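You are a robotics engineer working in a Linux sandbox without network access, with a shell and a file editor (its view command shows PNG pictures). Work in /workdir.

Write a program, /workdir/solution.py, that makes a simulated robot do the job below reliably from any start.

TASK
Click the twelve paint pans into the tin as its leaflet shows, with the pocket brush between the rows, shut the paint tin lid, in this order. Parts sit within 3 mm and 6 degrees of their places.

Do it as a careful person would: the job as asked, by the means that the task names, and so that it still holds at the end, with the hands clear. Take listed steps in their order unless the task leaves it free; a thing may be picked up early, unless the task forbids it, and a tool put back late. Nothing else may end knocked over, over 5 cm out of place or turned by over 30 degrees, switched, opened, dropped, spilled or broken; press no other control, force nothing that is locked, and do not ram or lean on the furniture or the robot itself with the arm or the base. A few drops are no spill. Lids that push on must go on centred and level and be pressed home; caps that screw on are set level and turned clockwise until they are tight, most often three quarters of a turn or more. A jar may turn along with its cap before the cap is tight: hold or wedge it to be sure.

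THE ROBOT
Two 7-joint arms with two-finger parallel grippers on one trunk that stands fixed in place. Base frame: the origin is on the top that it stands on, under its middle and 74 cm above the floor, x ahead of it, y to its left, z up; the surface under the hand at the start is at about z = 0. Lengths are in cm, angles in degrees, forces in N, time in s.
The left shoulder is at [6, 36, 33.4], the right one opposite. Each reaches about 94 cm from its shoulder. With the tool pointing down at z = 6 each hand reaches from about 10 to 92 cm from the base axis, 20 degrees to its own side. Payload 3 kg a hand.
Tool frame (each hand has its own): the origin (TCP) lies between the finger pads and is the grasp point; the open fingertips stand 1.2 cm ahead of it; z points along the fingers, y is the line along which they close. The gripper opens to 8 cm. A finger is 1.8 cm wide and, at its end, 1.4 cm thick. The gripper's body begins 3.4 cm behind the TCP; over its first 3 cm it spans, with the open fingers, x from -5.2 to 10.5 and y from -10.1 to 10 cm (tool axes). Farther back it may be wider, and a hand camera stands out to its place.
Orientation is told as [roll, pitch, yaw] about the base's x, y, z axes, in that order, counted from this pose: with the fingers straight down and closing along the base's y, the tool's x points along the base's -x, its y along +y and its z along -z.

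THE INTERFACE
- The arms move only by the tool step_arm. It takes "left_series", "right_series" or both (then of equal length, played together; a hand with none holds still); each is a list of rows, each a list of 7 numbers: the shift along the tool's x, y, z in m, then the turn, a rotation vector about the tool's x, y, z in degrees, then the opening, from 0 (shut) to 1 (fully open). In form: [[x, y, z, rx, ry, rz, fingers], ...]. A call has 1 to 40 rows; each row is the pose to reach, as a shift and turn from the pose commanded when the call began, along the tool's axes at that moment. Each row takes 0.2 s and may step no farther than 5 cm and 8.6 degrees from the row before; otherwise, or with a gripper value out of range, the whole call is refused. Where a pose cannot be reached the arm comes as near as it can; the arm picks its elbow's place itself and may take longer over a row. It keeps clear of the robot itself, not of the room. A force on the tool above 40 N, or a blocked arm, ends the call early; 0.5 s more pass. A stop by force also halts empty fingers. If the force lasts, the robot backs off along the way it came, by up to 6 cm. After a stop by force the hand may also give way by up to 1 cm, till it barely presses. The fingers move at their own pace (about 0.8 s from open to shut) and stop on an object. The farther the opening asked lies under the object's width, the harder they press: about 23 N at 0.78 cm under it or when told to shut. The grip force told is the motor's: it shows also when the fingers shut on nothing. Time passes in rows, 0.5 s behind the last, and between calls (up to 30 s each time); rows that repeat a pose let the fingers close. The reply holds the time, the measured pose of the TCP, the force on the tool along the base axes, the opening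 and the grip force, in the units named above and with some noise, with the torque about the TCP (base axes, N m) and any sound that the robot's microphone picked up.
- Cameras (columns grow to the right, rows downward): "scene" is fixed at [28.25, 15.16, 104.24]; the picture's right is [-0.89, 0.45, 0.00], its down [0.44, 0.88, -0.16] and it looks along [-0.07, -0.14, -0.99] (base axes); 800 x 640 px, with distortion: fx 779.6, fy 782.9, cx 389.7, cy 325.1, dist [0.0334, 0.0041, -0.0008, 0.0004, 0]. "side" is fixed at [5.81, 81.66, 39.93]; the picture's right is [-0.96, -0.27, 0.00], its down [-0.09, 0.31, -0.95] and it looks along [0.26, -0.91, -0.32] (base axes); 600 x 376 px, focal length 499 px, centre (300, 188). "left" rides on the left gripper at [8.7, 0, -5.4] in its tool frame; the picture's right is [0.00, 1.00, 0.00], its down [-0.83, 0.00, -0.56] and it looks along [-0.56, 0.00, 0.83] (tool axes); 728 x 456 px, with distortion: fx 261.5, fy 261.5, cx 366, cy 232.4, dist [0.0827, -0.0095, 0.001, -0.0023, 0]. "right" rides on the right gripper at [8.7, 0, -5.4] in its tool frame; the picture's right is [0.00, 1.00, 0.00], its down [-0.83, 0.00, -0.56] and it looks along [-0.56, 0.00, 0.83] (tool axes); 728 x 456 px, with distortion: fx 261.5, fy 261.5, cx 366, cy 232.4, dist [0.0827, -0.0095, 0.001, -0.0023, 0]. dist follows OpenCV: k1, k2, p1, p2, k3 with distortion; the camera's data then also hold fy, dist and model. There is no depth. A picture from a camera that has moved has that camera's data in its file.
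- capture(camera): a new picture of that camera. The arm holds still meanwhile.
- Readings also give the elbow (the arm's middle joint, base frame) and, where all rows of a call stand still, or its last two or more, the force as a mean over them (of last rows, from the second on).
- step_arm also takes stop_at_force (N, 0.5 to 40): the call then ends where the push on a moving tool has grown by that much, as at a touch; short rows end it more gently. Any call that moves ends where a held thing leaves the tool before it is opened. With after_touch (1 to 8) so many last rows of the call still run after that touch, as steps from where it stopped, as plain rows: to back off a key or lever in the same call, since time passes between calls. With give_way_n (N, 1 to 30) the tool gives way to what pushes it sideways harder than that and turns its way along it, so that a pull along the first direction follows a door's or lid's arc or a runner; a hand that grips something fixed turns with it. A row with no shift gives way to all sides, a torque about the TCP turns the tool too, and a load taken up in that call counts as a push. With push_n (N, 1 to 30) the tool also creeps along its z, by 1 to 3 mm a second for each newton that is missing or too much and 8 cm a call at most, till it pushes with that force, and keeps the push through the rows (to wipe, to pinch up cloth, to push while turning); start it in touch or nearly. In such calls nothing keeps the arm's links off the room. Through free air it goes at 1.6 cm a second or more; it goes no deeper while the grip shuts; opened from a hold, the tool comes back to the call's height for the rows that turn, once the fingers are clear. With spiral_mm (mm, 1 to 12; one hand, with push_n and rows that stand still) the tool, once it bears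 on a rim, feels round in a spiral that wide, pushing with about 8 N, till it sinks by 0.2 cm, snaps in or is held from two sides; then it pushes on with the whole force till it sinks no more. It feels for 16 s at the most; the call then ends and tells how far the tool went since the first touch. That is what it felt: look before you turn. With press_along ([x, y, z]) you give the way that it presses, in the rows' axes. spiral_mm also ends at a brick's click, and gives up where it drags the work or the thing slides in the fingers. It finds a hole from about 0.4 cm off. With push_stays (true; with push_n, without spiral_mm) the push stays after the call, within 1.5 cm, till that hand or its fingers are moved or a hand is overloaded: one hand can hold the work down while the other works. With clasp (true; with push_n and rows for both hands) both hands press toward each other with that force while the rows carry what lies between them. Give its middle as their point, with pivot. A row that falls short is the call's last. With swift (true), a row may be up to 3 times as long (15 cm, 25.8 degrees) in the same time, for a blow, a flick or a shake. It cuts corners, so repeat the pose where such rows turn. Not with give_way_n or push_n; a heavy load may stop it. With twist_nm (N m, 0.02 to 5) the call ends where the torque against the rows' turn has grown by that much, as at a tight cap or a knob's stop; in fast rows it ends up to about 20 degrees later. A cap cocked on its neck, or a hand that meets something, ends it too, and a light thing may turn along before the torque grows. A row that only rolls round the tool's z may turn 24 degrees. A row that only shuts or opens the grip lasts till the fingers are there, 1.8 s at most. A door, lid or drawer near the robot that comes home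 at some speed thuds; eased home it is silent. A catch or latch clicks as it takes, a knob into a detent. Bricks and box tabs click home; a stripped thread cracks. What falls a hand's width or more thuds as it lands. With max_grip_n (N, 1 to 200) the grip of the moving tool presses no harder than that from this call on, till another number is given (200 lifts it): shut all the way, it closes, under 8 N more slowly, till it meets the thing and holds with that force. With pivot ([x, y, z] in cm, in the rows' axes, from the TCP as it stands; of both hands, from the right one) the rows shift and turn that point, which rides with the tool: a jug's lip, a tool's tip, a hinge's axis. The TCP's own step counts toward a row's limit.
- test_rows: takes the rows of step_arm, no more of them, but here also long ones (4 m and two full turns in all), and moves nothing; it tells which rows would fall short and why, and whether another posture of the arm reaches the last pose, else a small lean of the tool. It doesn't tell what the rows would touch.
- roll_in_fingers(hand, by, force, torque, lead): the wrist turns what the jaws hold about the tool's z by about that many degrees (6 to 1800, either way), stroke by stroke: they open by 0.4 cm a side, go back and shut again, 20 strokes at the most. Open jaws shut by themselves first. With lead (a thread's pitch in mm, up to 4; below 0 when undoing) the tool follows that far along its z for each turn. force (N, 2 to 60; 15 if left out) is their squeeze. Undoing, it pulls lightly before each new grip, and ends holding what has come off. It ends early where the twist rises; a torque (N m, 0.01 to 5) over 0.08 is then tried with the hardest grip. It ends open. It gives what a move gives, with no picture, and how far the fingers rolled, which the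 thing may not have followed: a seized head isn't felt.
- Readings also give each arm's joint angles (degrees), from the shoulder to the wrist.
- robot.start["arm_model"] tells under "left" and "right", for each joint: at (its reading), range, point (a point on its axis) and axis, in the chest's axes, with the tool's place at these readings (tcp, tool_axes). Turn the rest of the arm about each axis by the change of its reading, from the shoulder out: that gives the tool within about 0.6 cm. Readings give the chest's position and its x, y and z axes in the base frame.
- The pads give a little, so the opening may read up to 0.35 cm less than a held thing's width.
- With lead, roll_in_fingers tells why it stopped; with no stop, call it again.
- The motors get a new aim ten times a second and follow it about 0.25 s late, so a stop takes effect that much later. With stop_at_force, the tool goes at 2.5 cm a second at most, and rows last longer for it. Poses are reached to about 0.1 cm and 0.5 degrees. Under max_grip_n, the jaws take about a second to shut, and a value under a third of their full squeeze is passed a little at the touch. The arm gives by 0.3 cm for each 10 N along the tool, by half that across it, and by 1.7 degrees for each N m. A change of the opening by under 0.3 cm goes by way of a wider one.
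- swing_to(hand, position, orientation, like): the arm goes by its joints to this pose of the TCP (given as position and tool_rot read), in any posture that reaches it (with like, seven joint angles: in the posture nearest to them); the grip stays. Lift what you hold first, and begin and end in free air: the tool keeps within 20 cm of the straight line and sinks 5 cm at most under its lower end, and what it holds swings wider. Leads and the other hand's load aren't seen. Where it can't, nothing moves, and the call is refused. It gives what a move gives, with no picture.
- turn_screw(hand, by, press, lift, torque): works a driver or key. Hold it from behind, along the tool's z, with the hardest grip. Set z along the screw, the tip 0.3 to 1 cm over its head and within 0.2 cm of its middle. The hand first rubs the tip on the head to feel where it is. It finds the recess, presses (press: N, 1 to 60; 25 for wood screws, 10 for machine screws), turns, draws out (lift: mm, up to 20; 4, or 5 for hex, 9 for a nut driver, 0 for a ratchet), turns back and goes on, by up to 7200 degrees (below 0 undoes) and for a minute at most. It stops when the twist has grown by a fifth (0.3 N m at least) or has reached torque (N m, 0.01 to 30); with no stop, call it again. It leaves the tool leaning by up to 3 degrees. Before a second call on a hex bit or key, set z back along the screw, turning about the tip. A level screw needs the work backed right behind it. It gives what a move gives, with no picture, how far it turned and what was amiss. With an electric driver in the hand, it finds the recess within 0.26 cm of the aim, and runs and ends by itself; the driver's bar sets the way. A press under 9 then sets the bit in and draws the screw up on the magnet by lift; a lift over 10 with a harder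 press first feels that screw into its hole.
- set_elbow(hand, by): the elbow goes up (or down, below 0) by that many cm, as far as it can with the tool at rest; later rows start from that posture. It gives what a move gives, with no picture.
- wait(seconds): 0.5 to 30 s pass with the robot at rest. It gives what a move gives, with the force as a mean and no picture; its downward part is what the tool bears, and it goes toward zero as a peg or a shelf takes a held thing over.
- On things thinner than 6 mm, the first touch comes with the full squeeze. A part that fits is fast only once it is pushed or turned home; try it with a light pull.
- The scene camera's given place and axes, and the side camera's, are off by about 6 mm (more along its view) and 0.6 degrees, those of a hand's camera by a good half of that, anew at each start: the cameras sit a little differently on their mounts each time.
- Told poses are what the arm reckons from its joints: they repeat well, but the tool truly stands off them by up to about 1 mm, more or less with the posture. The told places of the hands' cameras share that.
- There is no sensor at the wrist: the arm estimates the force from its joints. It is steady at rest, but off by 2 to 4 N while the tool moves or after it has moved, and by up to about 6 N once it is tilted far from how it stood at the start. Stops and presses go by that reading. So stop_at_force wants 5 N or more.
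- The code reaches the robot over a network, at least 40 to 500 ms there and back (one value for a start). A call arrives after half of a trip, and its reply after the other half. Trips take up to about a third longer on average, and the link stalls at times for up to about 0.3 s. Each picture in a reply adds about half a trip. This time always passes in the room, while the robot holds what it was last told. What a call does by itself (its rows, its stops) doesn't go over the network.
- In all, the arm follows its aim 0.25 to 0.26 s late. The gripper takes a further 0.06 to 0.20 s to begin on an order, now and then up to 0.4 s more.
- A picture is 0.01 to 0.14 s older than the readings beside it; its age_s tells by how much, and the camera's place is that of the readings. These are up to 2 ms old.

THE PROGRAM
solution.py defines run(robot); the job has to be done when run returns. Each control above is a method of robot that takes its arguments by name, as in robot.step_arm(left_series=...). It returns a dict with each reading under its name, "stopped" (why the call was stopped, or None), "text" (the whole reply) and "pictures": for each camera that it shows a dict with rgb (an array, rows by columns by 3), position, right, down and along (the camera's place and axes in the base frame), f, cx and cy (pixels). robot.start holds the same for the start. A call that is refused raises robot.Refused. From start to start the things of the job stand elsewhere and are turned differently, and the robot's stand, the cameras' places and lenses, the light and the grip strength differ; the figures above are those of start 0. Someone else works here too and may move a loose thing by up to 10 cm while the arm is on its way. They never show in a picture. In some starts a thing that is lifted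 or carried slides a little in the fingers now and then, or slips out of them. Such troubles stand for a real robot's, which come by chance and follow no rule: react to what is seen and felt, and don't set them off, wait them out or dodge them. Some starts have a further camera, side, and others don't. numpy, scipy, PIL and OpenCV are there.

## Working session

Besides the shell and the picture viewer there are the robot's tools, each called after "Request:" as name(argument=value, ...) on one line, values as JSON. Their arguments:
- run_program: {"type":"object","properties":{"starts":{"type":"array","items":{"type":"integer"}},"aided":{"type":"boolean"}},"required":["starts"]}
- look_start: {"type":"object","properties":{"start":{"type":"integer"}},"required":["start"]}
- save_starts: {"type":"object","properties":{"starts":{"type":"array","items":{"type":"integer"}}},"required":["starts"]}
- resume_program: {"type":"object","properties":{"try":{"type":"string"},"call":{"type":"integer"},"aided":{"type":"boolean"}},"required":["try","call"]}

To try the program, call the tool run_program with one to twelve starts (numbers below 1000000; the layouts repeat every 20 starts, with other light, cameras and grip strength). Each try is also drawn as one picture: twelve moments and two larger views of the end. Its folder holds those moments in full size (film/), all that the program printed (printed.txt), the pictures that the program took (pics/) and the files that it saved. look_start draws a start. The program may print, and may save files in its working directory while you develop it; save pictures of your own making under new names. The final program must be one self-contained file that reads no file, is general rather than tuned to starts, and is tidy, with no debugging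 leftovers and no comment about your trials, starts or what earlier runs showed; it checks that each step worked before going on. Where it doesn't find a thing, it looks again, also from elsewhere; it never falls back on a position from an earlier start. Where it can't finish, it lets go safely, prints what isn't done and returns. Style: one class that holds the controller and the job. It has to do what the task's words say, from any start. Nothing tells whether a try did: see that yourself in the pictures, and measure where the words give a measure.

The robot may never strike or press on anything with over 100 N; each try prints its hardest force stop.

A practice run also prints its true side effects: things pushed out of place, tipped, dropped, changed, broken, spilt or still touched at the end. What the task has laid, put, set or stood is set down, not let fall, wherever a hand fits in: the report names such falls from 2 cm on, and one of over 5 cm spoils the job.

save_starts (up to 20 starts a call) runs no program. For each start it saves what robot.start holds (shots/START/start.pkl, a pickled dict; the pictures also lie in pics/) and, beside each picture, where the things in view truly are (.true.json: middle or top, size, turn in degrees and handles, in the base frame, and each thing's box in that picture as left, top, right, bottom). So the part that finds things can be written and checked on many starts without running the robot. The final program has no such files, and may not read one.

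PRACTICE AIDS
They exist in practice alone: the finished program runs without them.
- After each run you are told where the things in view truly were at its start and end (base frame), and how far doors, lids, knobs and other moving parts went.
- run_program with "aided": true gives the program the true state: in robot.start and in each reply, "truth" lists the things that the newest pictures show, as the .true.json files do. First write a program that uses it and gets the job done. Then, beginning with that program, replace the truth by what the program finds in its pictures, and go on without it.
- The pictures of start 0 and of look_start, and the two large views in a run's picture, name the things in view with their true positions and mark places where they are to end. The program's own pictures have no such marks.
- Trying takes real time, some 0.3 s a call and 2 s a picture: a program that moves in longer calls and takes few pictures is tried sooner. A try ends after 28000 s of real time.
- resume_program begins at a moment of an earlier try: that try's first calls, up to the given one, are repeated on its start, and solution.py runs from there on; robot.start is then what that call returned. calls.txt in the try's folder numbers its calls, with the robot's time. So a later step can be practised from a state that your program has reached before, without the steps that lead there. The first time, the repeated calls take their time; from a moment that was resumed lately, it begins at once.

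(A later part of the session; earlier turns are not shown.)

View /tmp/a.png

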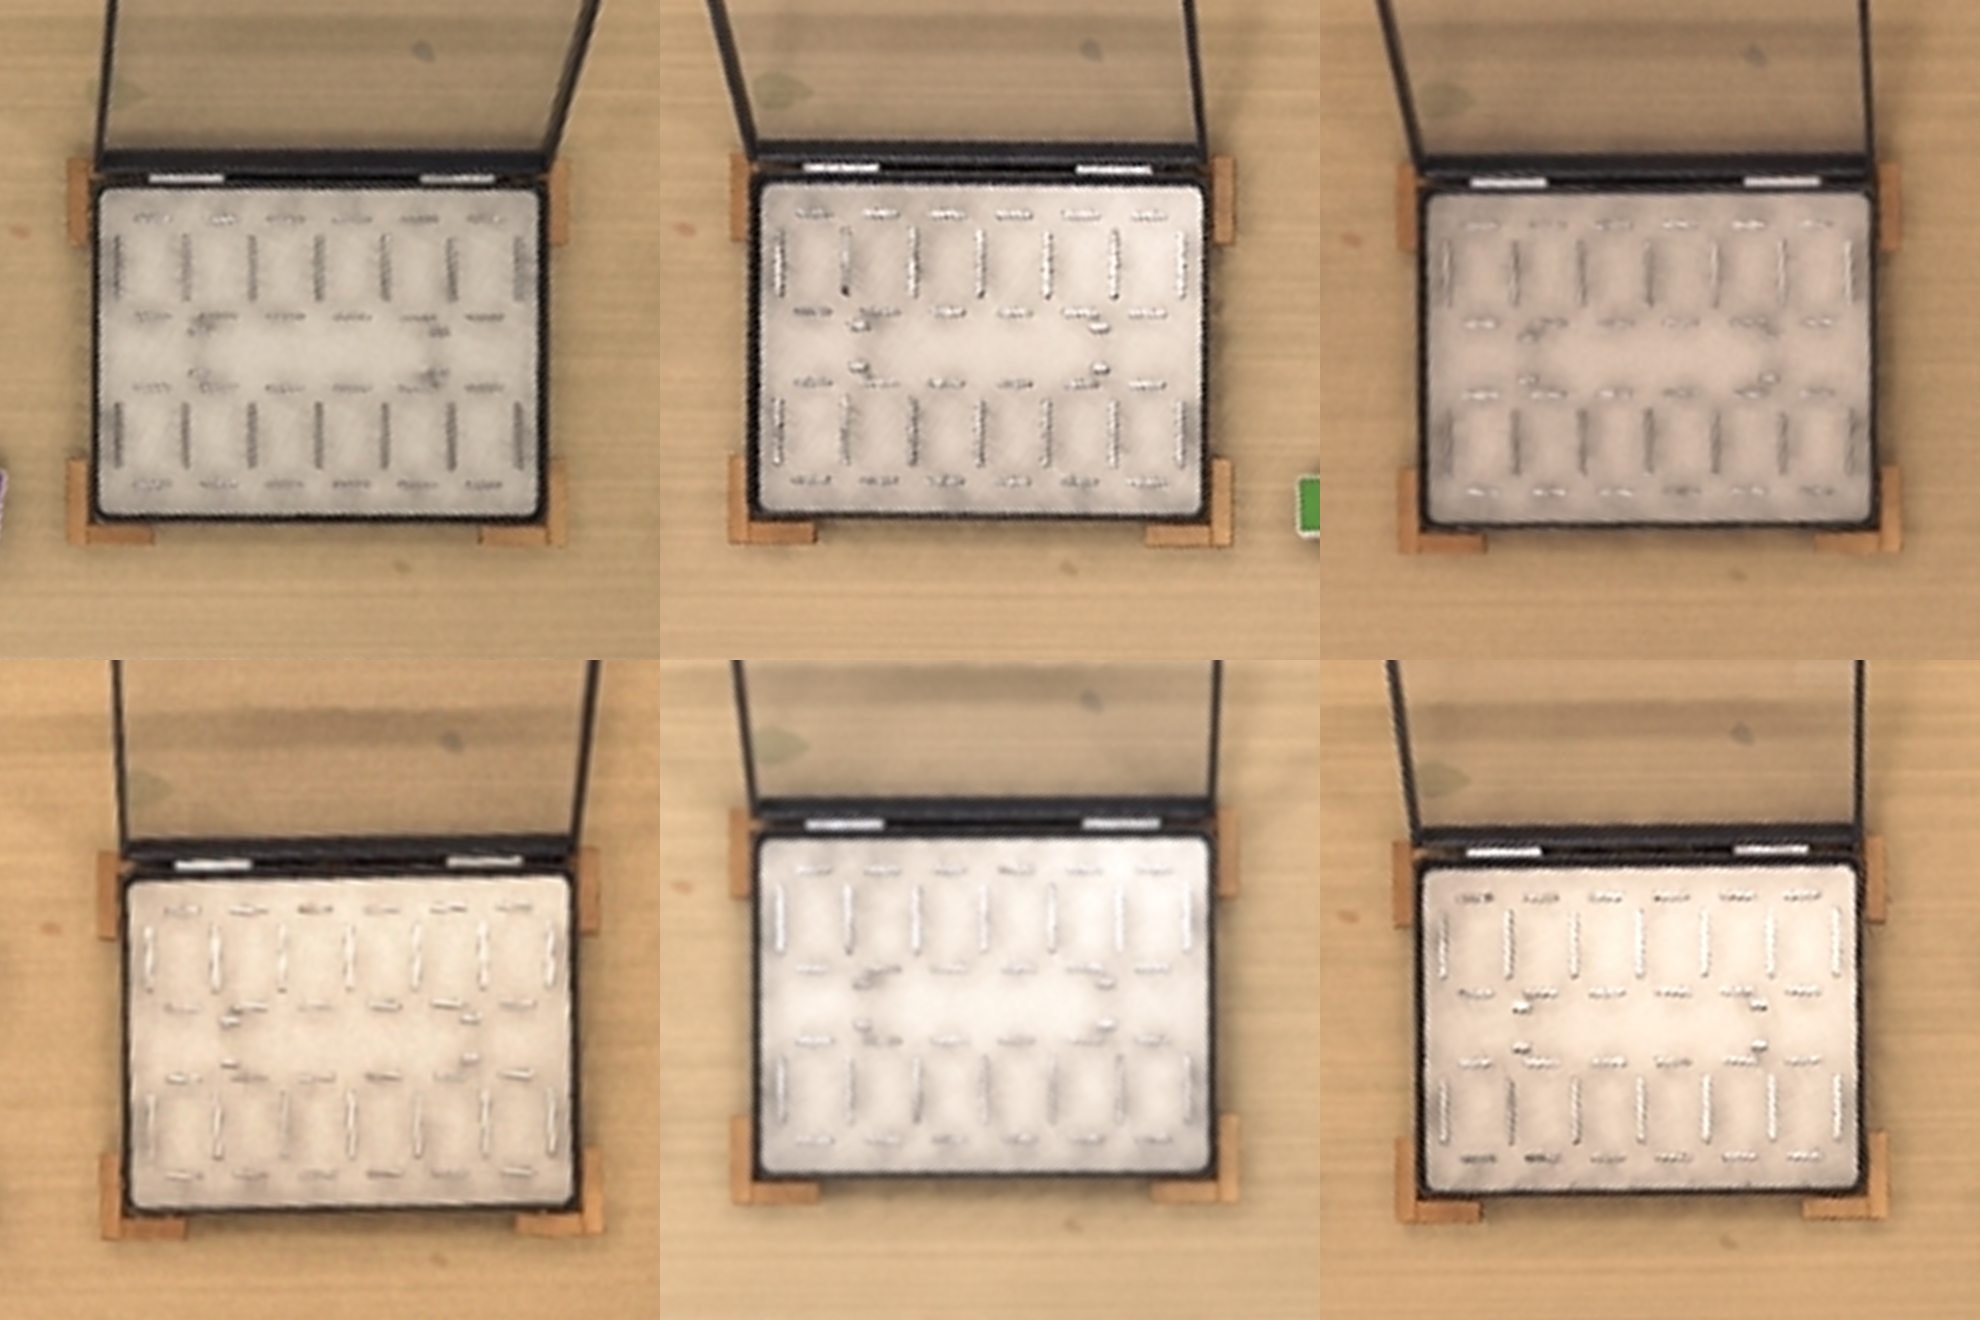

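```bash
cd /workdir; python3 - <<'E'
import json,pickle,numpy as np
for i in range(20):
    T={}
    for c in ['scene','left','right','side']:
        for t in json.load(open(f'shots/{i}/pics/000_{c}.true.json'))['things']: T[t['name']]=t
    l=T['paint tin lid']; f=T['paint tin leaflet']; br=T['pocket brush']
    s=pickle.load(open(f'shots/{i}/start.pkl','rb'))
    a=np.arctan2(-l['axis'][0],l['axis'][1])
    print(i,'pivot',l['pivot'],round(np.degrees(a),1),l['now'],'leaf',f['centre'],f['yaw'],'brush',br['centre'],br['yaw'],len(T), [n for n in T if 'pan' not in n and 'tin' not in n])
    R=np.array([[np.cos(a),np.sin(a)],[-np.sin(a),np.cos(a)]])
    print('     ',' '.join(f"{n[:3]}({p[0]:.0f},{p[1]:.0f},{(t['yaw']-np.degrees(a)+180)%180-90:.0f})" for n,t in T.items() if 'pan' in n or 'brush' in n for p in [R@(np.array(t['centre'][:2])-l['pivot'][:2])]))
E
```

```text
0 pivot [31.3, 1.5, 1.9] -0.0 125.0 leaf [56.7, 0.1, 13.3] -91.0 brush [35.5, -18.5, 1.3] -90.0 16 ['pocket brush']
      poc(4,-20,0) yel(-3,-14,-4) ora(-12,18,57) red(-11,-27,-54) pin(-1,25,52) pur(-11,12,-8) blu(-3,-20,2) tea(-3,20,1) gre(-11,-14,-7) bei(-3,14,-5) bro(-3,-26,8) gre(-11,-18,79) bla(-11,26,4)
1 pivot [36.3, -3.5, 1.9] -0.0 125.0 leaf [63.3, 2.1, 13.3] -90.0 brush [40.5, -23.5, 1.3] -90.0 16 ['pocket brush']
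      poc(4,-20,0) yel(-3,-14,-4) ora(-11,20,-2) red(-13,-24,-77) pin(-4,24,4) pur(-11,14,-8) blu(-3,-20,2) tea(-3,20,1) gre(-11,-14,-7) bei(-3,14,-5) bro(-3,-26,8) gre(-11,-20,-1) bla(-11,26,4)
2 pivot [36.3, -3.5, 1.9] -0.0 125.0 leaf [62.5, -1.1, 13.3] -93.0 brush [42.0, -25.1, 1.3] -22.0 15 ['pocket brush']
      poc(6,-22,68) yel(-2,-13,-89) ora(-11,20,-2) red(-11,-24,-2) pin(-3,26,7) pur(-11,12,-64) blu(-3,-20,2) tea(-3,20,1) gre(-11,-14,-7) bei(-3,14,-5) bro(-3,-26,8) gre(-11,-20,-1) bla(-11,24,34)
3 pivot [31.3, -3.5, 1.9] -0.0 125.0 leaf [57.7, -2.9, 13.3] -91.0 brush [35.5, -23.5, 1.3] -90.0 16 ['pocket brush']
      poc(4,-20,0) yel(-5,-13,9) ora(-11,20,-2) red(-12,-24,-81) pin(-3,26,7) pur(-11,14,-8) blu(-3,-20,2) tea(-3,20,1) gre(-12,-12,-59) bei(-3,14,-5) bro(-3,-26,8) gre(-11,-20,-1) bla(-13,27,-43)
4 pivot [36.3, -3.5, 1.9] -0.0 125.0 leaf [61.7, 3.3, 13.3] -91.0 brush [40.5, -23.5, 1.3] -90.0 15 ['pocket brush']
      poc(4,-20,0) yel(-4,-15,-27) ora(-9,18,-67) red(-11,-26,5) pin(-3,26,7) pur(-11,14,-8) blu(-3,-20,2) tea(-3,20,1) gre(-11,-14,-7) bei(-3,14,-5) bro(-2,-26,-48) gre(-11,-20,-1) bla(-10,26,-78)
5 pivot [31.3, -3.5, 1.9] -0.0 125.0 leaf [57.0, -1.1, 13.3] -92.0 brush [35.5, -23.5, 1.3] -90.0 16 ['pocket brush']
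      poc(4,-20,0) yel(-3,-14,-4) ora(-11,20,-2) red(-11,-26,5) pin(-3,26,7) pur(-11,14,-8) blu(-3,-20,2) tea(-3,20,1) gre(-13,-12,-6) bei(-3,14,-5) bro(-3,-26,8) gre(-13,-21,-72) bla(-12,26,15)
6 pivot [36.3, 1.5, 1.9] -0.0 125.0 leaf [63.0, 5.7, 13.3] -90.0 brush [40.5, -18.5, 1.3] -90.0 16 ['pocket brush']
      poc(4,-20,0) yel(-3,-14,-4) ora(-11,18,60) red(-11,-27,-9) pin(-3,26,7) pur(-11,14,-8) blu(-3,-20,2) tea(-3,20,1) gre(-11,-12,-89) bei(-3,14,-5) bro(-2,-27,-72) gre(-11,-20,-1) bla(-11,26,4)
7 pivot [36.3, -3.5, 1.9] -0.0 125.0 leaf [61.3, -5.4, 13.3] -90.0 brush [40.5, -23.5, 1.3] -90.0 16 ['pocket brush']
      poc(4,-20,0) yel(-3,-14,-4) ora(-11,20,-2) red(-11,-26,5) pin(-3,26,7) pur(-13,12,-52) blu(-3,-20,2) tea(-3,20,1) gre(-11,-14,-7) bei(-3,14,-5) bro(-3,-26,8) gre(-11,-20,-1) bla(-11,26,4)
8 pivot [36.3, -8.5, 1.9] -0.0 125.0 leaf [62.0, -8.5, 13.3] -90.0 brush [40.5, -28.5, 1.3] -90.0 16 ['pocket brush']
      poc(4,-20,0) yel(-3,-14,-4) ora(-11,20,-2) red(-11,-26,5) pin(-2,24,25) pur(-9,13,-66) blu(-3,-20,2) tea(-2,18,-84) gre(-11,-14,-7) bei(-3,14,-5) bro(-1,-27,66) gre(-11,-20,-1) bla(-10,25,71)
9 pivot [31.3, 1.5, 1.9] -0.0 125.0 leaf [57.3, -2.2, 13.3] -91.0 brush [35.5, -18.5, 1.3] -90.0 15 ['pocket brush']
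      poc(4,-20,0) yel(-3,-14,-4) ora(-13,21,-14) red(-11,-26,5) pin(-3,26,7) pur(-11,14,-8) blu(-5,-19,-44) tea(-3,20,1) gre(-11,-14,-7) bei(-3,14,-5) bro(-3,-26,8) gre(-11,-20,-1) bla(-11,26,4)
10 pivot [36.3, -3.5, 1.9] -0.0 125.0 leaf [62.7, -2.1, 13.3] -92.0 brush [40.5, -23.5, 1.3] -90.0 16 ['pocket brush']
      poc(4,-20,0) yel(-4,-12,-5) ora(-11,20,-2) red(-11,-26,5) pin(-2,25,-45) pur(-11,14,-8) blu(-3,-20,2) tea(-3,20,1) gre(-11,-14,-7) bei(-3,14,-5) bro(-3,-26,8) gre(-11,-20,-1) bla(-9,26,0)
11 pivot [36.3, -3.5, 1.9] -0.0 125.0 leaf [63.0, -10.8, 13.3] -90.0 brush [40.5, -23.5, 1.3] -90.0 16 ['pocket brush']
      poc(4,-20,0) yel(-3,-14,-4) ora(-11,20,-2) red(-11,-26,5) pin(-3,26,7) pur(-11,14,-8) blu(-3,-20,2) tea(-3,20,1) gre(-11,-12,73) bei(-5,12,51) bro(-4,-24,-43) gre(-11,-20,-1) bla(-11,26,4)
12 pivot [36.3, -3.5, 1.9] -0.0 125.0 leaf [62.7, -3.4, 13.3] -90.0 brush [40.5, -23.5, 1.3] -90.0 16 ['pocket brush']
      poc(4,-20,0) yel(-3,-14,-4) ora(-12,20,-60) red(-11,-26,5) pin(-3,26,7) pur(-11,14,-8) blu(-3,-20,2) tea(-3,20,1) gre(-11,-14,-7) bei(-3,14,-5) bro(-3,-26,8) gre(-11,-20,-1) bla(-11,26,4)
13 pivot [31.3, -3.5, 1.9] -0.0 125.0 leaf [57.2, -5.1, 13.3] -88.0 brush [35.5, -23.5, 1.3] -90.0 16 ['pocket brush']
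      poc(4,-20,0) yel(-3,-14,-50) ora(-11,21,-86) red(-11,-26,5) pin(-3,26,7) pur(-10,15,49) blu(-3,-20,2) tea(-3,20,1) gre(-11,-14,-7) bei(-3,14,-5) bro(-3,-26,8) gre(-11,-20,-1) bla(-11,26,4)
14 pivot [36.3, -3.5, 1.9] -0.0 125.0 leaf [62.0, -3.5, 13.3] -90.0 brush [40.5, -23.5, 1.3] -90.0 16 ['pocket brush']
      poc(4,-20,0) yel(-3,-14,-4) ora(-12,18,87) red(-11,-26,5) pin(-3,26,7) pur(-11,14,-8) blu(-3,-20,2) tea(-3,20,1) gre(-11,-14,-7) bei(-3,14,-5) bro(-3,-26,8) gre(-13,-21,-6) bla(-11,26,4)
15 pivot [36.3, -3.5, 1.9] -0.0 125.0 leaf [62.6, -4.5, 13.3] -91.0 brush [40.5, -23.5, 1.3] -90.0 16 ['pocket brush']
      poc(4,-20,0) yel(-3,-14,-4) ora(-11,20,-2) red(-11,-26,5) pin(-3,26,7) pur(-11,14,-8) blu(-3,-20,2) tea(-3,20,1) gre(-11,-14,-7) bei(-3,14,-5) bro(-2,-24,62) gre(-9,-18,-79) bla(-11,26,4)
16 pivot [36.3, -13.5, 1.9] -0.0 125.0 leaf [62.8, -6.8, 13.3] -90.0 brush [40.5, -33.5, 1.3] -90.0 16 ['pocket brush']
      poc(4,-20,0) yel(-3,-14,-4) ora(-11,20,-2) red(-9,-26,-62) pin(-4,24,62) pur(-11,14,-8) blu(-3,-20,2) tea(-3,20,1) gre(-11,-14,-7) bei(-3,14,-5) bro(-3,-26,8) gre(-11,-20,-1) bla(-11,26,4)
17 pivot [36.3, -3.5, 1.9] -0.0 125.0 leaf [62.9, -5.2, 13.3] -90.0 brush [40.5, -23.5, 1.3] -90.0 16 ['pocket brush']
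      poc(4,-20,0) yel(-3,-14,-4) ora(-10,19,29) red(-10,-26,-47) pin(-3,26,7) pur(-11,14,-8) blu(-3,-20,2) tea(-3,20,1) gre(-11,-13,-10) bei(-3,14,-5) bro(-5,-27,-24) gre(-11,-20,-1) bla(-11,26,4)
18 pivot [31.3, 1.5, 1.9] -0.0 125.0 leaf [58.0, 0.0, 13.3] -91.0 brush [35.5, -18.5, 1.3] -90.0 16 ['pocket brush']
      poc(4,-20,0) yel(-3,-14,-4) ora(-11,20,-2) red(-11,-26,5) pin(-3,26,7) pur(-11,14,-8) blu(-2,-21,24) tea(-3,20,1) gre(-12,-14,39) bei(-3,14,-5) bro(-3,-26,8) gre(-11,-20,-1) bla(-11,26,4)
19 pivot [36.3, -3.5, 1.9] -0.0 125.0 leaf [62.0, -3.5, 13.3] -90.0 brush [40.5, -23.5, 1.3] -90.0 16 ['pocket brush']
      poc(4,-20,0) yel(-2,-14,-35) ora(-11,20,-2) red(-11,-26,5) pin(-3,26,7) pur(-11,14,-8) blu(-2,-20,-56) tea(-3,20,1) gre(-11,-14,-7) bei(-3,14,-5) bro(-3,-26,8) gre(-11,-20,-82) bla(-11,26,4)
```

```bash
mkdir -p /workdir/dev; cd /workdir; cat > dev/base.py <<'E'
import numpy as np, cv2, pickle, time
from scipy.spatial.transform import Rotation as Rot
R0=np.diag([-1.,1,-1])
def rot(roll=0,pitch=0,yaw=0): return Rot.from_euler('xyz',[roll,pitch,yaw],degrees=True).as_matrix()@R0
class Ctl:
    def __init__(s,robot):
        s.r=robot; s.last=robot.start; s.grip={h:min(1,robot.start[h+'_grip_width']/8) for h in('left','right')}; s.shots=[]
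    def pose(s,h): return np.array(s.last[h+'_position'],float), rot(*s.last[h+'_tool_rot'])
    def rows(s,h,way,step=4.0,turn=8.0,hold=0):
        p0,Q0=s.pose(h); p,Q,g=p0,Q0,s.grip[h]; rows=[]
        for w in way:
            p1=p if w[0] is None else np.array(w[0],float); Q1=Q if w[1] is None else w[1]; g=g if len(w)<3 or w[2] is None else w[2]
            st=w[3] if len(w)>3 else step
            rv=Rot.from_matrix(Q.T@Q1).as_rotvec()
            n=max(1,int(np.ceil(max(np.linalg.norm(p1-p)/st,np.degrees(np.linalg.norm(rv))/turn))))
            for k in range(1,n+1):
                pk=p+(p1-p)*k/n; Qk=Q@Rot.from_rotvec(rv*k/n).as_matrix()
                rows.append([*(Q0.T@(pk-p0)/100),*Rot.from_matrix(Q0.T@Qk).as_rotvec(degrees=True),g])
            p,Q=p1,Q1
        rows+= [rows[-1]]*hold
        s.grip[h]=g
        return [[float(x) for x in r] for r in rows]
    def go(s,h,*way,step=4.0,turn=8.0,hold=0,tag='',**kw):
        rows=s.rows(h,way,step,turn,hold)
        s.last=r=s.r.step_arm(**{h+'_series':rows},**kw)
        s.say(h,tag); return r
    def say(s,h,tag=''):
        r=s.last
        extra=[l for l in r['text'].split('\n') if not l.startswith(('left_','right_','t:','chest'))]
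        print(tag,'t',r['t'],h,r[h+'_position'],r[h+'_tool_rot'],'F',r[h+'_force'],'w',r[h+'_grip_width'],r[h+'_gripper_force'],'stop',r['stopped'],extra,list(r.get('pictures') or []))
    def shot(s,cam,tag=''):
        r=s.r.capture(camera=cam)
        d=dict(r['pictures'][cam]); d['cam']=cam; d['tag']=tag; d['read']={k:v for k,v in s.last.items() if k not in('pictures','arm_model')}; d['truth']=r.get('truth')
        s.shots.append(d); return r
    def save(s): pickle.dump(s.shots,open('shots.pkl','wb'))
E
cat > dev/e1.py <<'E'
def run(robot):
    c=Ctl(robot)
    print(dir(robot))
    h='right'
    r=c.go(h,([30,-20,30],rot()))
    print(r['text']); print(r.keys())
    c.go('left',([35,35,36],rot()))
    c.go(h,([25.6,1.5,20],rot()),hold=1)
    r=c.shot(h); print(r['text'],r.keys())
    c.go(h,([25.6,1.5,12],rot(0,30,0)),hold=1); c.shot(h)
    c.go(h,([24,1.5,6],rot()),hold=1); c.shot(h)
    c.go(h,([24,-3,4],rot()),hold=1); c.shot(h)
    c.go(h,([22,1.5,14],rot()),([22,1.5,14],rot(0,0,90)),hold=1); c.shot(h)
    print(c.last['text'])
    c.go(h,([22,-2,8],rot(0,0,90)),hold=1); c.shot(h); c.shot('side'); c.shot('scene')
    c.go(h,([22,-14,8],rot(0,0,90)),hold=1); c.shot(h)
    c.go(h,([22,-14,12],rot(0,0,0)),([18,-2,4],rot(0,-30,0)),hold=1); c.shot(h); c.shot('side')
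    c.save()
E
cat dev/base.py dev/e1.py > solution.py
```

```text
(no output)
```

Request:
run_program(starts=[0], aided=true)

```text
start 0: the program ran to its end; ended at 31 s after 21 calls; force stops 0; side effects: none; picture: runs/002_start0/film.png
truly, at the start (base frame, cm): pocket brush middle [35.5, -18.5, 1.3], turned -90.0 degrees; yellow paint pan middle [28.0, -12.0, 1.4], turned -94.0 degrees; orange paint pan middle [18.9, 19.7, 1.4], turned 147.0 degrees; red paint pan middle [20.6, -25.4, 1.4], turned 36.0 degrees; pink paint pan middle [30.0, 26.3, 1.4], turned -38.0 degrees; purple paint pan middle [20.2, 13.1, 1.4], turned -98.0 degrees; blue paint pan middle [28.0, -18.0, 1.4], turned -88.0 degrees; teal paint pan middle [28.0, 21.0, 1.4], turned -89.0 degrees; green paint pan middle [20.0, -12.0, 1.4], turned -97.0 degrees; beige paint pan middle [28.0, 15.0, 1.4], turned -95.0 degrees; brown paint pan middle [28.0, -24.0, 1.4], turned -82.0 degrees; grey paint pan middle [20.0, -16.4, 1.4], turned 169.0 degrees; black paint pan middle [20.0, 27.0, 1.4], turned -86.0 degrees; paint tin lid middle [35.3, 1.5, 6.3], turned to 125.0 degrees (shut 0.0, open 125.0); paint tin leaflet middle [56.7, 0.1, 13.3], turned -91.0 degrees; paint tin drawing board middle [30.0, 1.5, 0.7], turned -90.0 degrees
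truly, at the end (base frame, cm): pocket brush middle [35.5, -18.5, 1.3], turned -90.0 degrees; yellow paint pan middle [28.0, -12.0, 1.4], turned -94.0 degrees; orange paint pan middle [18.9, 19.7, 1.4], turned 147.0 degrees; red paint pan middle [20.6, -25.4, 1.4], turned 36.0 degrees; pink paint pan middle [30.0, 26.3, 1.4], turned -38.0 degrees; purple paint pan middle [20.2, 13.1, 1.4], turned -98.0 degrees; blue paint pan middle [28.0, -18.0, 1.4], turned -88.0 degrees; teal paint pan middle [28.0, 21.0, 1.4], turned -89.0 degrees; green paint pan middle [20.0, -12.0, 1.4], turned -97.0 degrees; beige paint pan middle [28.0, 15.0, 1.4], turned -95.0 degrees; brown paint pan middle [28.0, -24.0, 1.4], turned -82.0 degrees; grey paint pan middle [20.0, -16.4, 1.4], turned 169.0 degrees; black paint pan middle [20.0, 27.0, 1.4], turned -86.0 degrees; paint tin lid middle [35.3, 1.5, 6.3], turned to 125.0 degrees (shut 0.0, open 125.0); paint tin middle [25.5, 1.5, 1.4], turned -90.0 degrees; paint tin drawing board middle [30.0, 1.5, 0.7], turned -90.0 degrees
truly, parts that move: paint tin lid turns from 0 (shut) to 125 (open) degrees: 125 at the start, 125 to 125 on the way, 125 at the end
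 4 (left hand): the arm was blocked; the commanded pose is now the measured one'] []
 t 7.2 right [25.55, 1.48, 19.98] [0.0, 0.0, 0.0] F [-0.6, -1.7, -2.7] w 8.0 0.0 stop None ["right joints allow a turn about the tool's z of: [100.0, -270.0]", 'stops so far: 1'] []
taken dict_keys(['stopped', 'text', 'taken', 'truth', 'pictures'])
 t 9.6 right [25.59, 1.45, 12.09] [0.1, 30.2, 0.2] F [2.4, 0.6, 1.3] w 8.0 0.0 stop None ["right joints allow a turn about the tool's z of: [80.0, -300.0]", 'stops so far: 1'] []
 t 12.0 right [24.06, 1.55, 5.95] [0.0, -0.2, 0.1] F [0.5, 0.9, -1.3] w 8.0 0.0 stop None ["right joints allow a turn about the tool's z of: [100.0, -320.0]", 'stops so far: 1'] []
 t 14.0 right [23.93, -3.07, 4.01] [0.1, 0.2, -0.4] F [1.7, 0.6, -2.3] w 8.0 0.0 stop None ["right joints allow a turn about the tool's z of: [110.0, -320.0]", 'stops so far: 1'] []
 t 18.6 right [21.99, 1.6, 13.95] [0.0, 0.1, 90.3] F [1.0, 1.3, -2.4] w 8.0 0.1 stop None ["right joints allow a turn about the tool's z of: [140.0, -180.0]", 'stops so far: 1'] []
t: 18.6
left_position: [52.7, 23.56, 35.95]
left_tool_rot: [0.0, 0.3, -0.1]
left_force: [0.9, -1.1, 2.3]
left_wrist_torque: [0.2, 0.23, 0.03]
left_grip_width: 8.0
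left_gripper_force: 0.0
left_joint angles: [9.5, -12.1, 5.1, 127.9, 1.2, 64.4, 13.8]
left_elbow: [7.31, 34.99, 65.98]
right_position: [21.99, 1.6, 13.95]
right_tool_rot: [0.0, 0.1, 90.3]
right_force: [1.0, 1.3, -2.4]
right_wrist_torque: [0.01, 0.13, 0.0]
right_grip_width: 8.0
right_gripper_force: 0.1
right_joint angles: [42.2, -1.7, 25.1, 154.8, 1.5, 26.8, -24.3]
right_elbow: [8.48, -28.99, 65.19]
right joints allow a turn about the tool's z of: [140.0, -180.0]
chest position: [-0.01, 0.01, 33.4]
chest axes: [[1.0, 0.0, 0.0], [0.0, 1.0, 0.0], [0.0, 0.0, 1.0]]
stops so far: 1
 t 20.7 right [22.04, -2.02, 8.06] [-0.1, 0.0, 89.7] F [0.5, 0.3, -0.2] w 8.0 0.0 stop None ["right joints allow a turn about the tool's z of: [140.0, -230.0]", 'stops so far: 1'] []
 t 25.2 right [21.95, -14.05, 7.99] [-0.1, 0.1, 90.3] F [1.6, -0.6, -2.0] w 8.0 0.1 stop None ["right joints allow a turn about the tool's z of: [200.0, -130.0]", 'stops so far: 1'] []
 t 29.6 right [19.94, -7.7, 7.76] [0.2, -15.8, -0.4] F [0.6, 0.0, -1.5] w 8.0 0.1 stop None ["right hand out of reach, approached as far as the arm can: row 15 (row 15: the arm would meet the robot's body; short by 3.3 cm and 7.0 degrees)", "right joints allow a turn about the tool's z of: [10.0, -310.0]", 'stops so far: 1'] []
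```

```bash
cd /workdir; ls -R runs/002_start0 | head -60; head -30 runs/002_start0/printed.txt; cat runs/002_start0/calls.txt | head -8
```

```text
runs/002_start0:
calls.txt
film
film.png
pics
printed.txt
shots.pkl
solution.py

runs/002_start0/film:
00_0s.png
01_7s.png
02_7s.png
03_12s.png
04_12s.png
05_19s.png
06_19s.png
07_22s.png
08_22s.png
09_30s.png
10_30s.png
11_31s.png

runs/002_start0/pics:
000_left.json
000_left.png
000_right.json
000_right.png
000_scene.json
000_scene.png
000_side.json
000_side.png
005_right.json
005_right.png
007_right.json
007_right.png
009_right.json
009_right.png
012_right.json
012_right.png
015_right.json
015_right.png
017_right.json
017_right.png
018_side.json
018_side.png
019_scene.json
019_scene.png
021_right.json
021_right.png
024_right.json
024_right.png
025_side.json
025_side.png
['Refused', '__class__', '__delattr__', '__dict__', '__dir__', '__doc__', '__eq__', '__firstlineno__', '__format__', '__ge__', '__getattr__', '__getattribute__', '__getstate__', '__gt__', '__hash__', '__init__', '__init_subclass__', '__le__', '__lt__', '__module__', '__ne__', '__new__', '__reduce__', '__reduce_ex__', '__repr__', '__setattr__', '__sizeof__', '__static_attributes__', '__str__', '__subclasshook__', '__weakref__', '_answer', '_n', 'start']
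 t 2.5 right [30.06, -19.94, 30.05] [0.0, 0.0, 0.0] F [1.5, -0.4, -0.6] w 8.0 0.0 stop None ["right joints allow a turn about the tool's z of: [130.0, -300.0]"] []
t: 2.5
left_position: [59.24, 19.58, 36.88]
left_tool_rot: [0.0, 0.0, 0.0]
left_force: [0.0, -0.4, 1.1]
left_wrist_torque: [0.09, 0.08, 0.08]
left_grip_width: 8.0
left_gripper_force: 0.1
left_joint angles: [10.6, 0.1, 6.5, 112.9, 0.0, 67.0, 17.2]
left_elbow: [14.0, 33.61, 65.01]
right_position: [30.06, -19.94, 30.05]
right_tool_rot: [0.0, 0.0, 0.0]
right_force: [1.5, -0.4, -0.6]
right_wrist_torque: [0.1, 0.1, -0.11]
right_grip_width: 8.0
right_gripper_force: 0.0
right_joint angles: [20.6, -48.8, 13.0, 164.4, 10.9, 64.1, 24.4]
right_elbow: [-12.01, -40.79, 60.3]
right joints allow a turn about the tool's z of: [130.0, -300.0]
chest position: [-0.01, 0.01, 33.4]
chest axes: [[1.0, 0.0, 0.0], [0.0, 1.0, 0.0], [0.0, 0.0, 1.0]]
dict_keys(['stopped', 'text', 't', 'left_position', 'left_tool_rot', 'left_force', 'left_wrist_torque', 'left_grip_width', 'left_gripper_force', 'left_joint angles', 'left_elbow', 'right_position', 'right_tool_rot', 'right_force', 'right_wrist_torque', 'right_grip_width', 'right_gripper_force', 'right_joint angles', 'right_elbow', "right joints allow a turn about the tool's z of", 'chest position', 'chest axes', 'truth', 'pictures'])
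 t 4.0 left [52.65, 23.58, 35.96] [-0.1, 0.2, -0.1] F [-0.1, -1.6, 1.4] w 8.0 0.1 stop stopped in row 4 (left hand): the arm was blocked; the commanded pose is now the measured one ["left joints allow a turn about the tool's z of: [230.0, -110.0]", 'the left wrist leant on something, up to 43 N', 'stops so far: 1', 'stopped in row 4 (left hand): the arm was blocked; the commanded pose is now the measured one'] []
 t 7.2 right [25.55, 1.48, 19.98] [0.0, 0.0, 0.0] F [-0.6, -1.7, -2.7] w 8.0 0.0 stop None ["right joints allow a turn about the tool's z of: [100.0, -270.0]", 'stops so far: 1'] []
taken dict_keys(['stopped', 'text', 'taken', 'truth', 'pictures'])
 t 9.6 right [25.59, 1.45, 12.09] [0.1, 30.2, 0.2] F [2.4, 0.6, 1.3] w 8.0 0.0 stop None ["right joints allow a turn about the tool's z of: [80.0, -300.0]", 'stops so far: 1'] []
 t 12.0 right [24.06, 1.55, 5.95] [0.0, -0.2, 0.1] F [0.5, 0.9, -1.3] w 8.0 0.0 stop None ["right joints allow a turn about the tool's z of: [100.0, -320.0]", 'stops so far: 1'] []
 t 14.0 right [23.93, -3.07, 4.01] [0.1, 0.2, -0.4] F [1.7, 0.6, -2.3] w 8.0 0.0 stop None ["right joints allow a turn about the tool's z of: [110.0, -320.0]", 'stops so far: 1'] []
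 t 18.6 right [21.99, 1.6, 13.95] [0.0, 0.1, 90.3] F [1.0, 1.3, -2.4] w 8.0 0.1 stop None ["right joints allow a turn about the tool's z of: [140.0, -180.0]", 'stops so far: 1'] []
1 2.5 s step_arm
2 4.0 s step_arm
3 7.2 s step_arm
4 7.6 s capture
5 9.6 s step_arm
6 10.0 s capture
7 12.0 s step_arm
8 12.4 s capture
```

View /workdir/runs/002_start0/film.png

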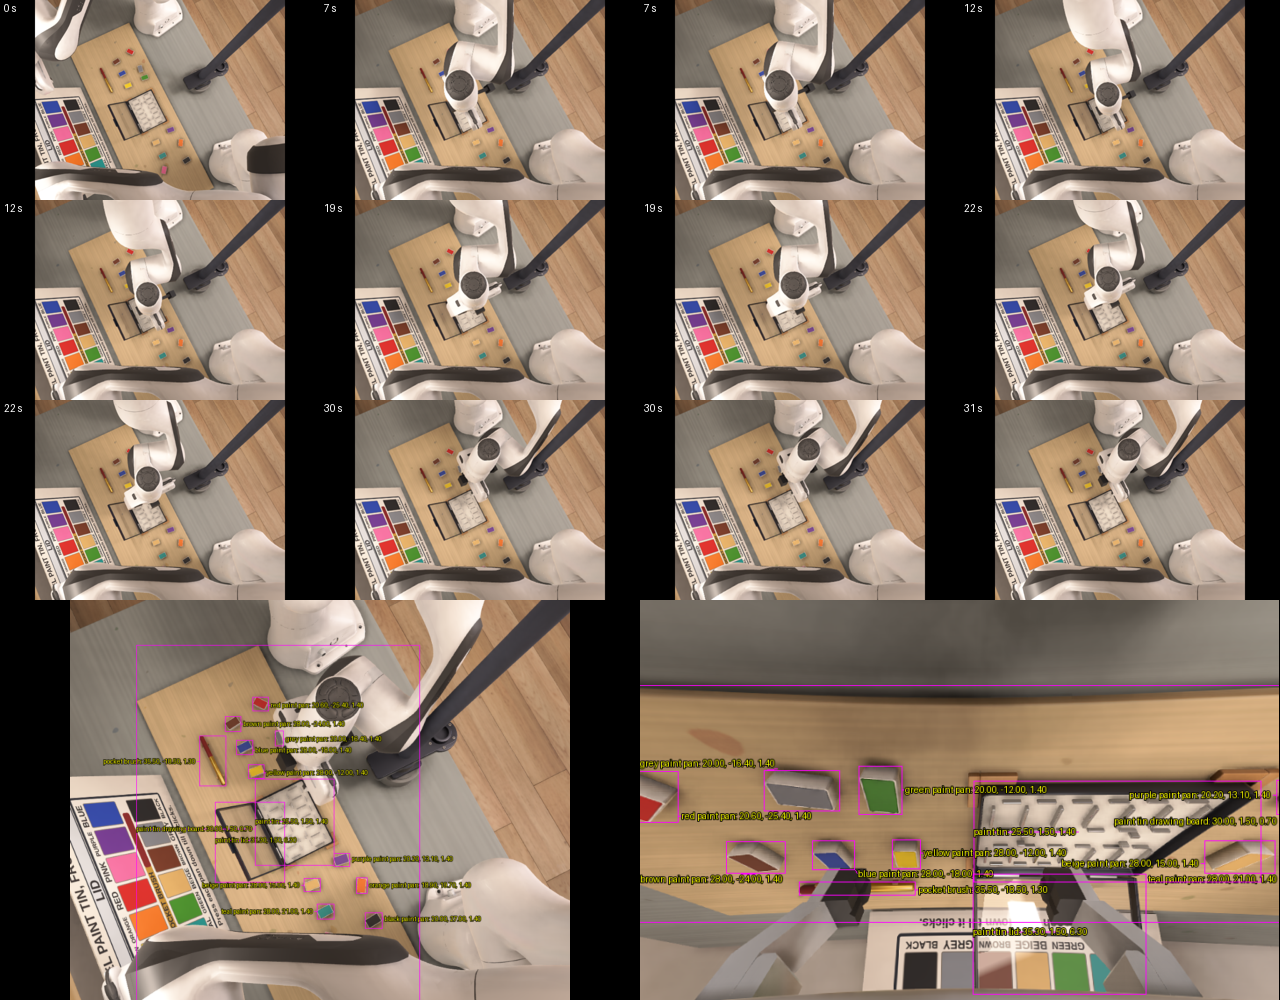

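```bash
cd /workdir; cat > dev/mont.py <<'E'
import sys,cv2,numpy as np
out,cols,sc=sys.argv[1],int(sys.argv[2]),float(sys.argv[3])
ims=[cv2.imread(f) for f in sys.argv[4:]]
ims=[cv2.resize(i,None,fx=sc,fy=sc,interpolation=cv2.INTER_CUBIC if sc>1 else cv2.INTER_AREA) for i in ims]
for i,f in zip(ims,sys.argv[4:]): cv2.putText(i,f.split('/')[-1],(5,15),0,.5,(0,255,255),1)
H=max(i.shape[0] for i in ims);W=max(i.shape[1] for i in ims)
ims=[cv2.copyMakeBorder(i,0,H-i.shape[0],0,W-i.shape[1],0) for i in ims]
while len(ims)%cols: ims.append(ims[0]*0)
cv2.imwrite(out,np.vstack([np.hstack(ims[k:k+cols]) for k in range(0,len(ims),cols)]))
E
cd runs/002_start0/pics; python3 /workdir/dev/mont.py /tmp/a.png 2 1.35 007_right.png 009_right.png 012_right.png 015_right.png 017_right.png 021_right.png;  python3 /workdir/dev/mont.py /tmp/b.png 2 1.6 018_side.png 025_side.png
```

```text
(no output)
```

View /tmp/a.png

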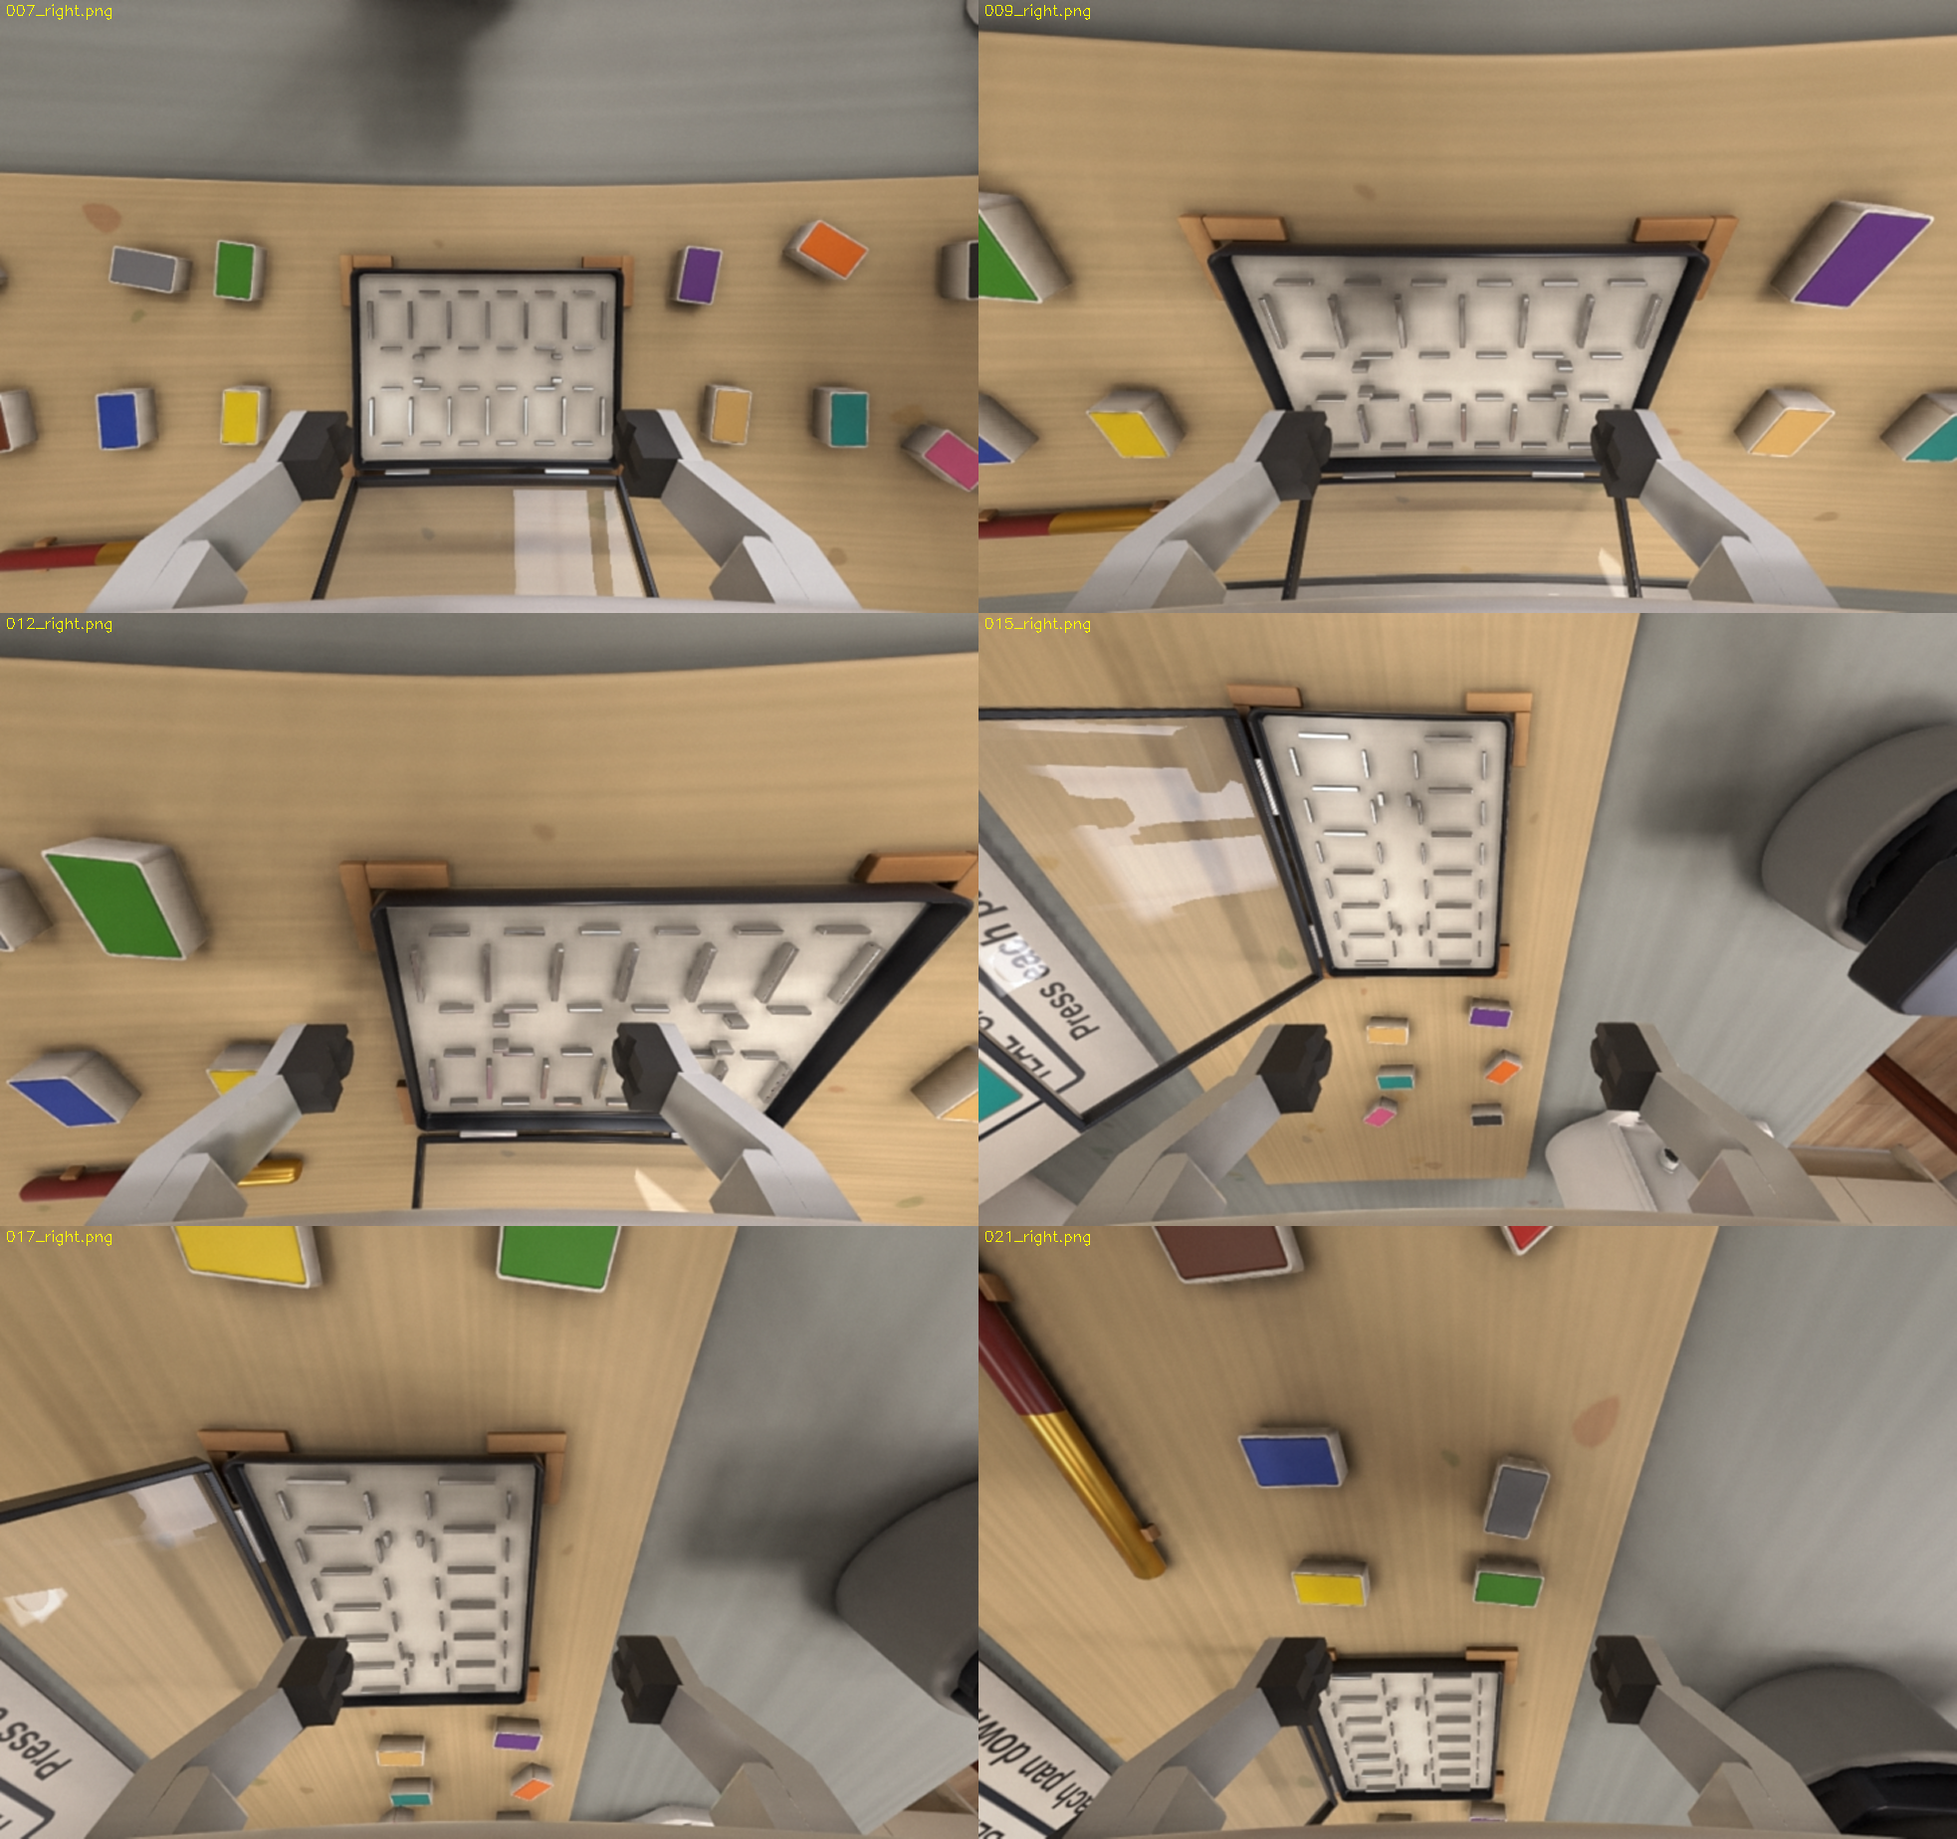

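View /tmp/b.png

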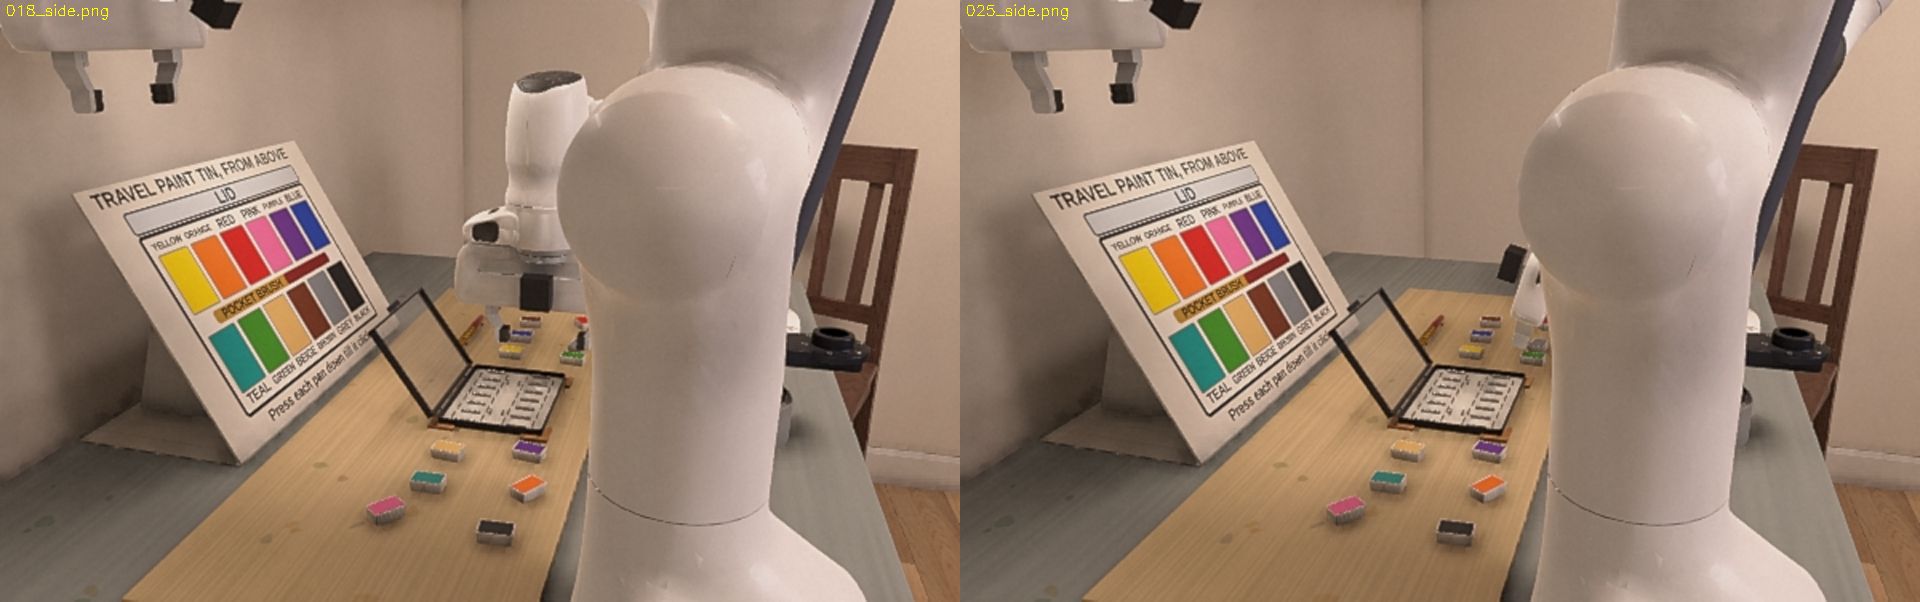

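```bash
cd /workdir; cat > dev/e2.py <<'E'
def run(robot):
    c=Ctl(robot)
    h='right'
    r=c.go(h,([40,-30,30],rot()))
    r=c.go(h,([40,-30,35],rot(0,-80,90)))
    c.shot(h)
    c.go('left',([35,35,36],rot()),step=1.5)
    print(c.last['text'])
    c.shot(h); c.shot('scene')
    c.save()
E
cat dev/base.py dev/e2.py > solution.py
```

```text
(no output)
```

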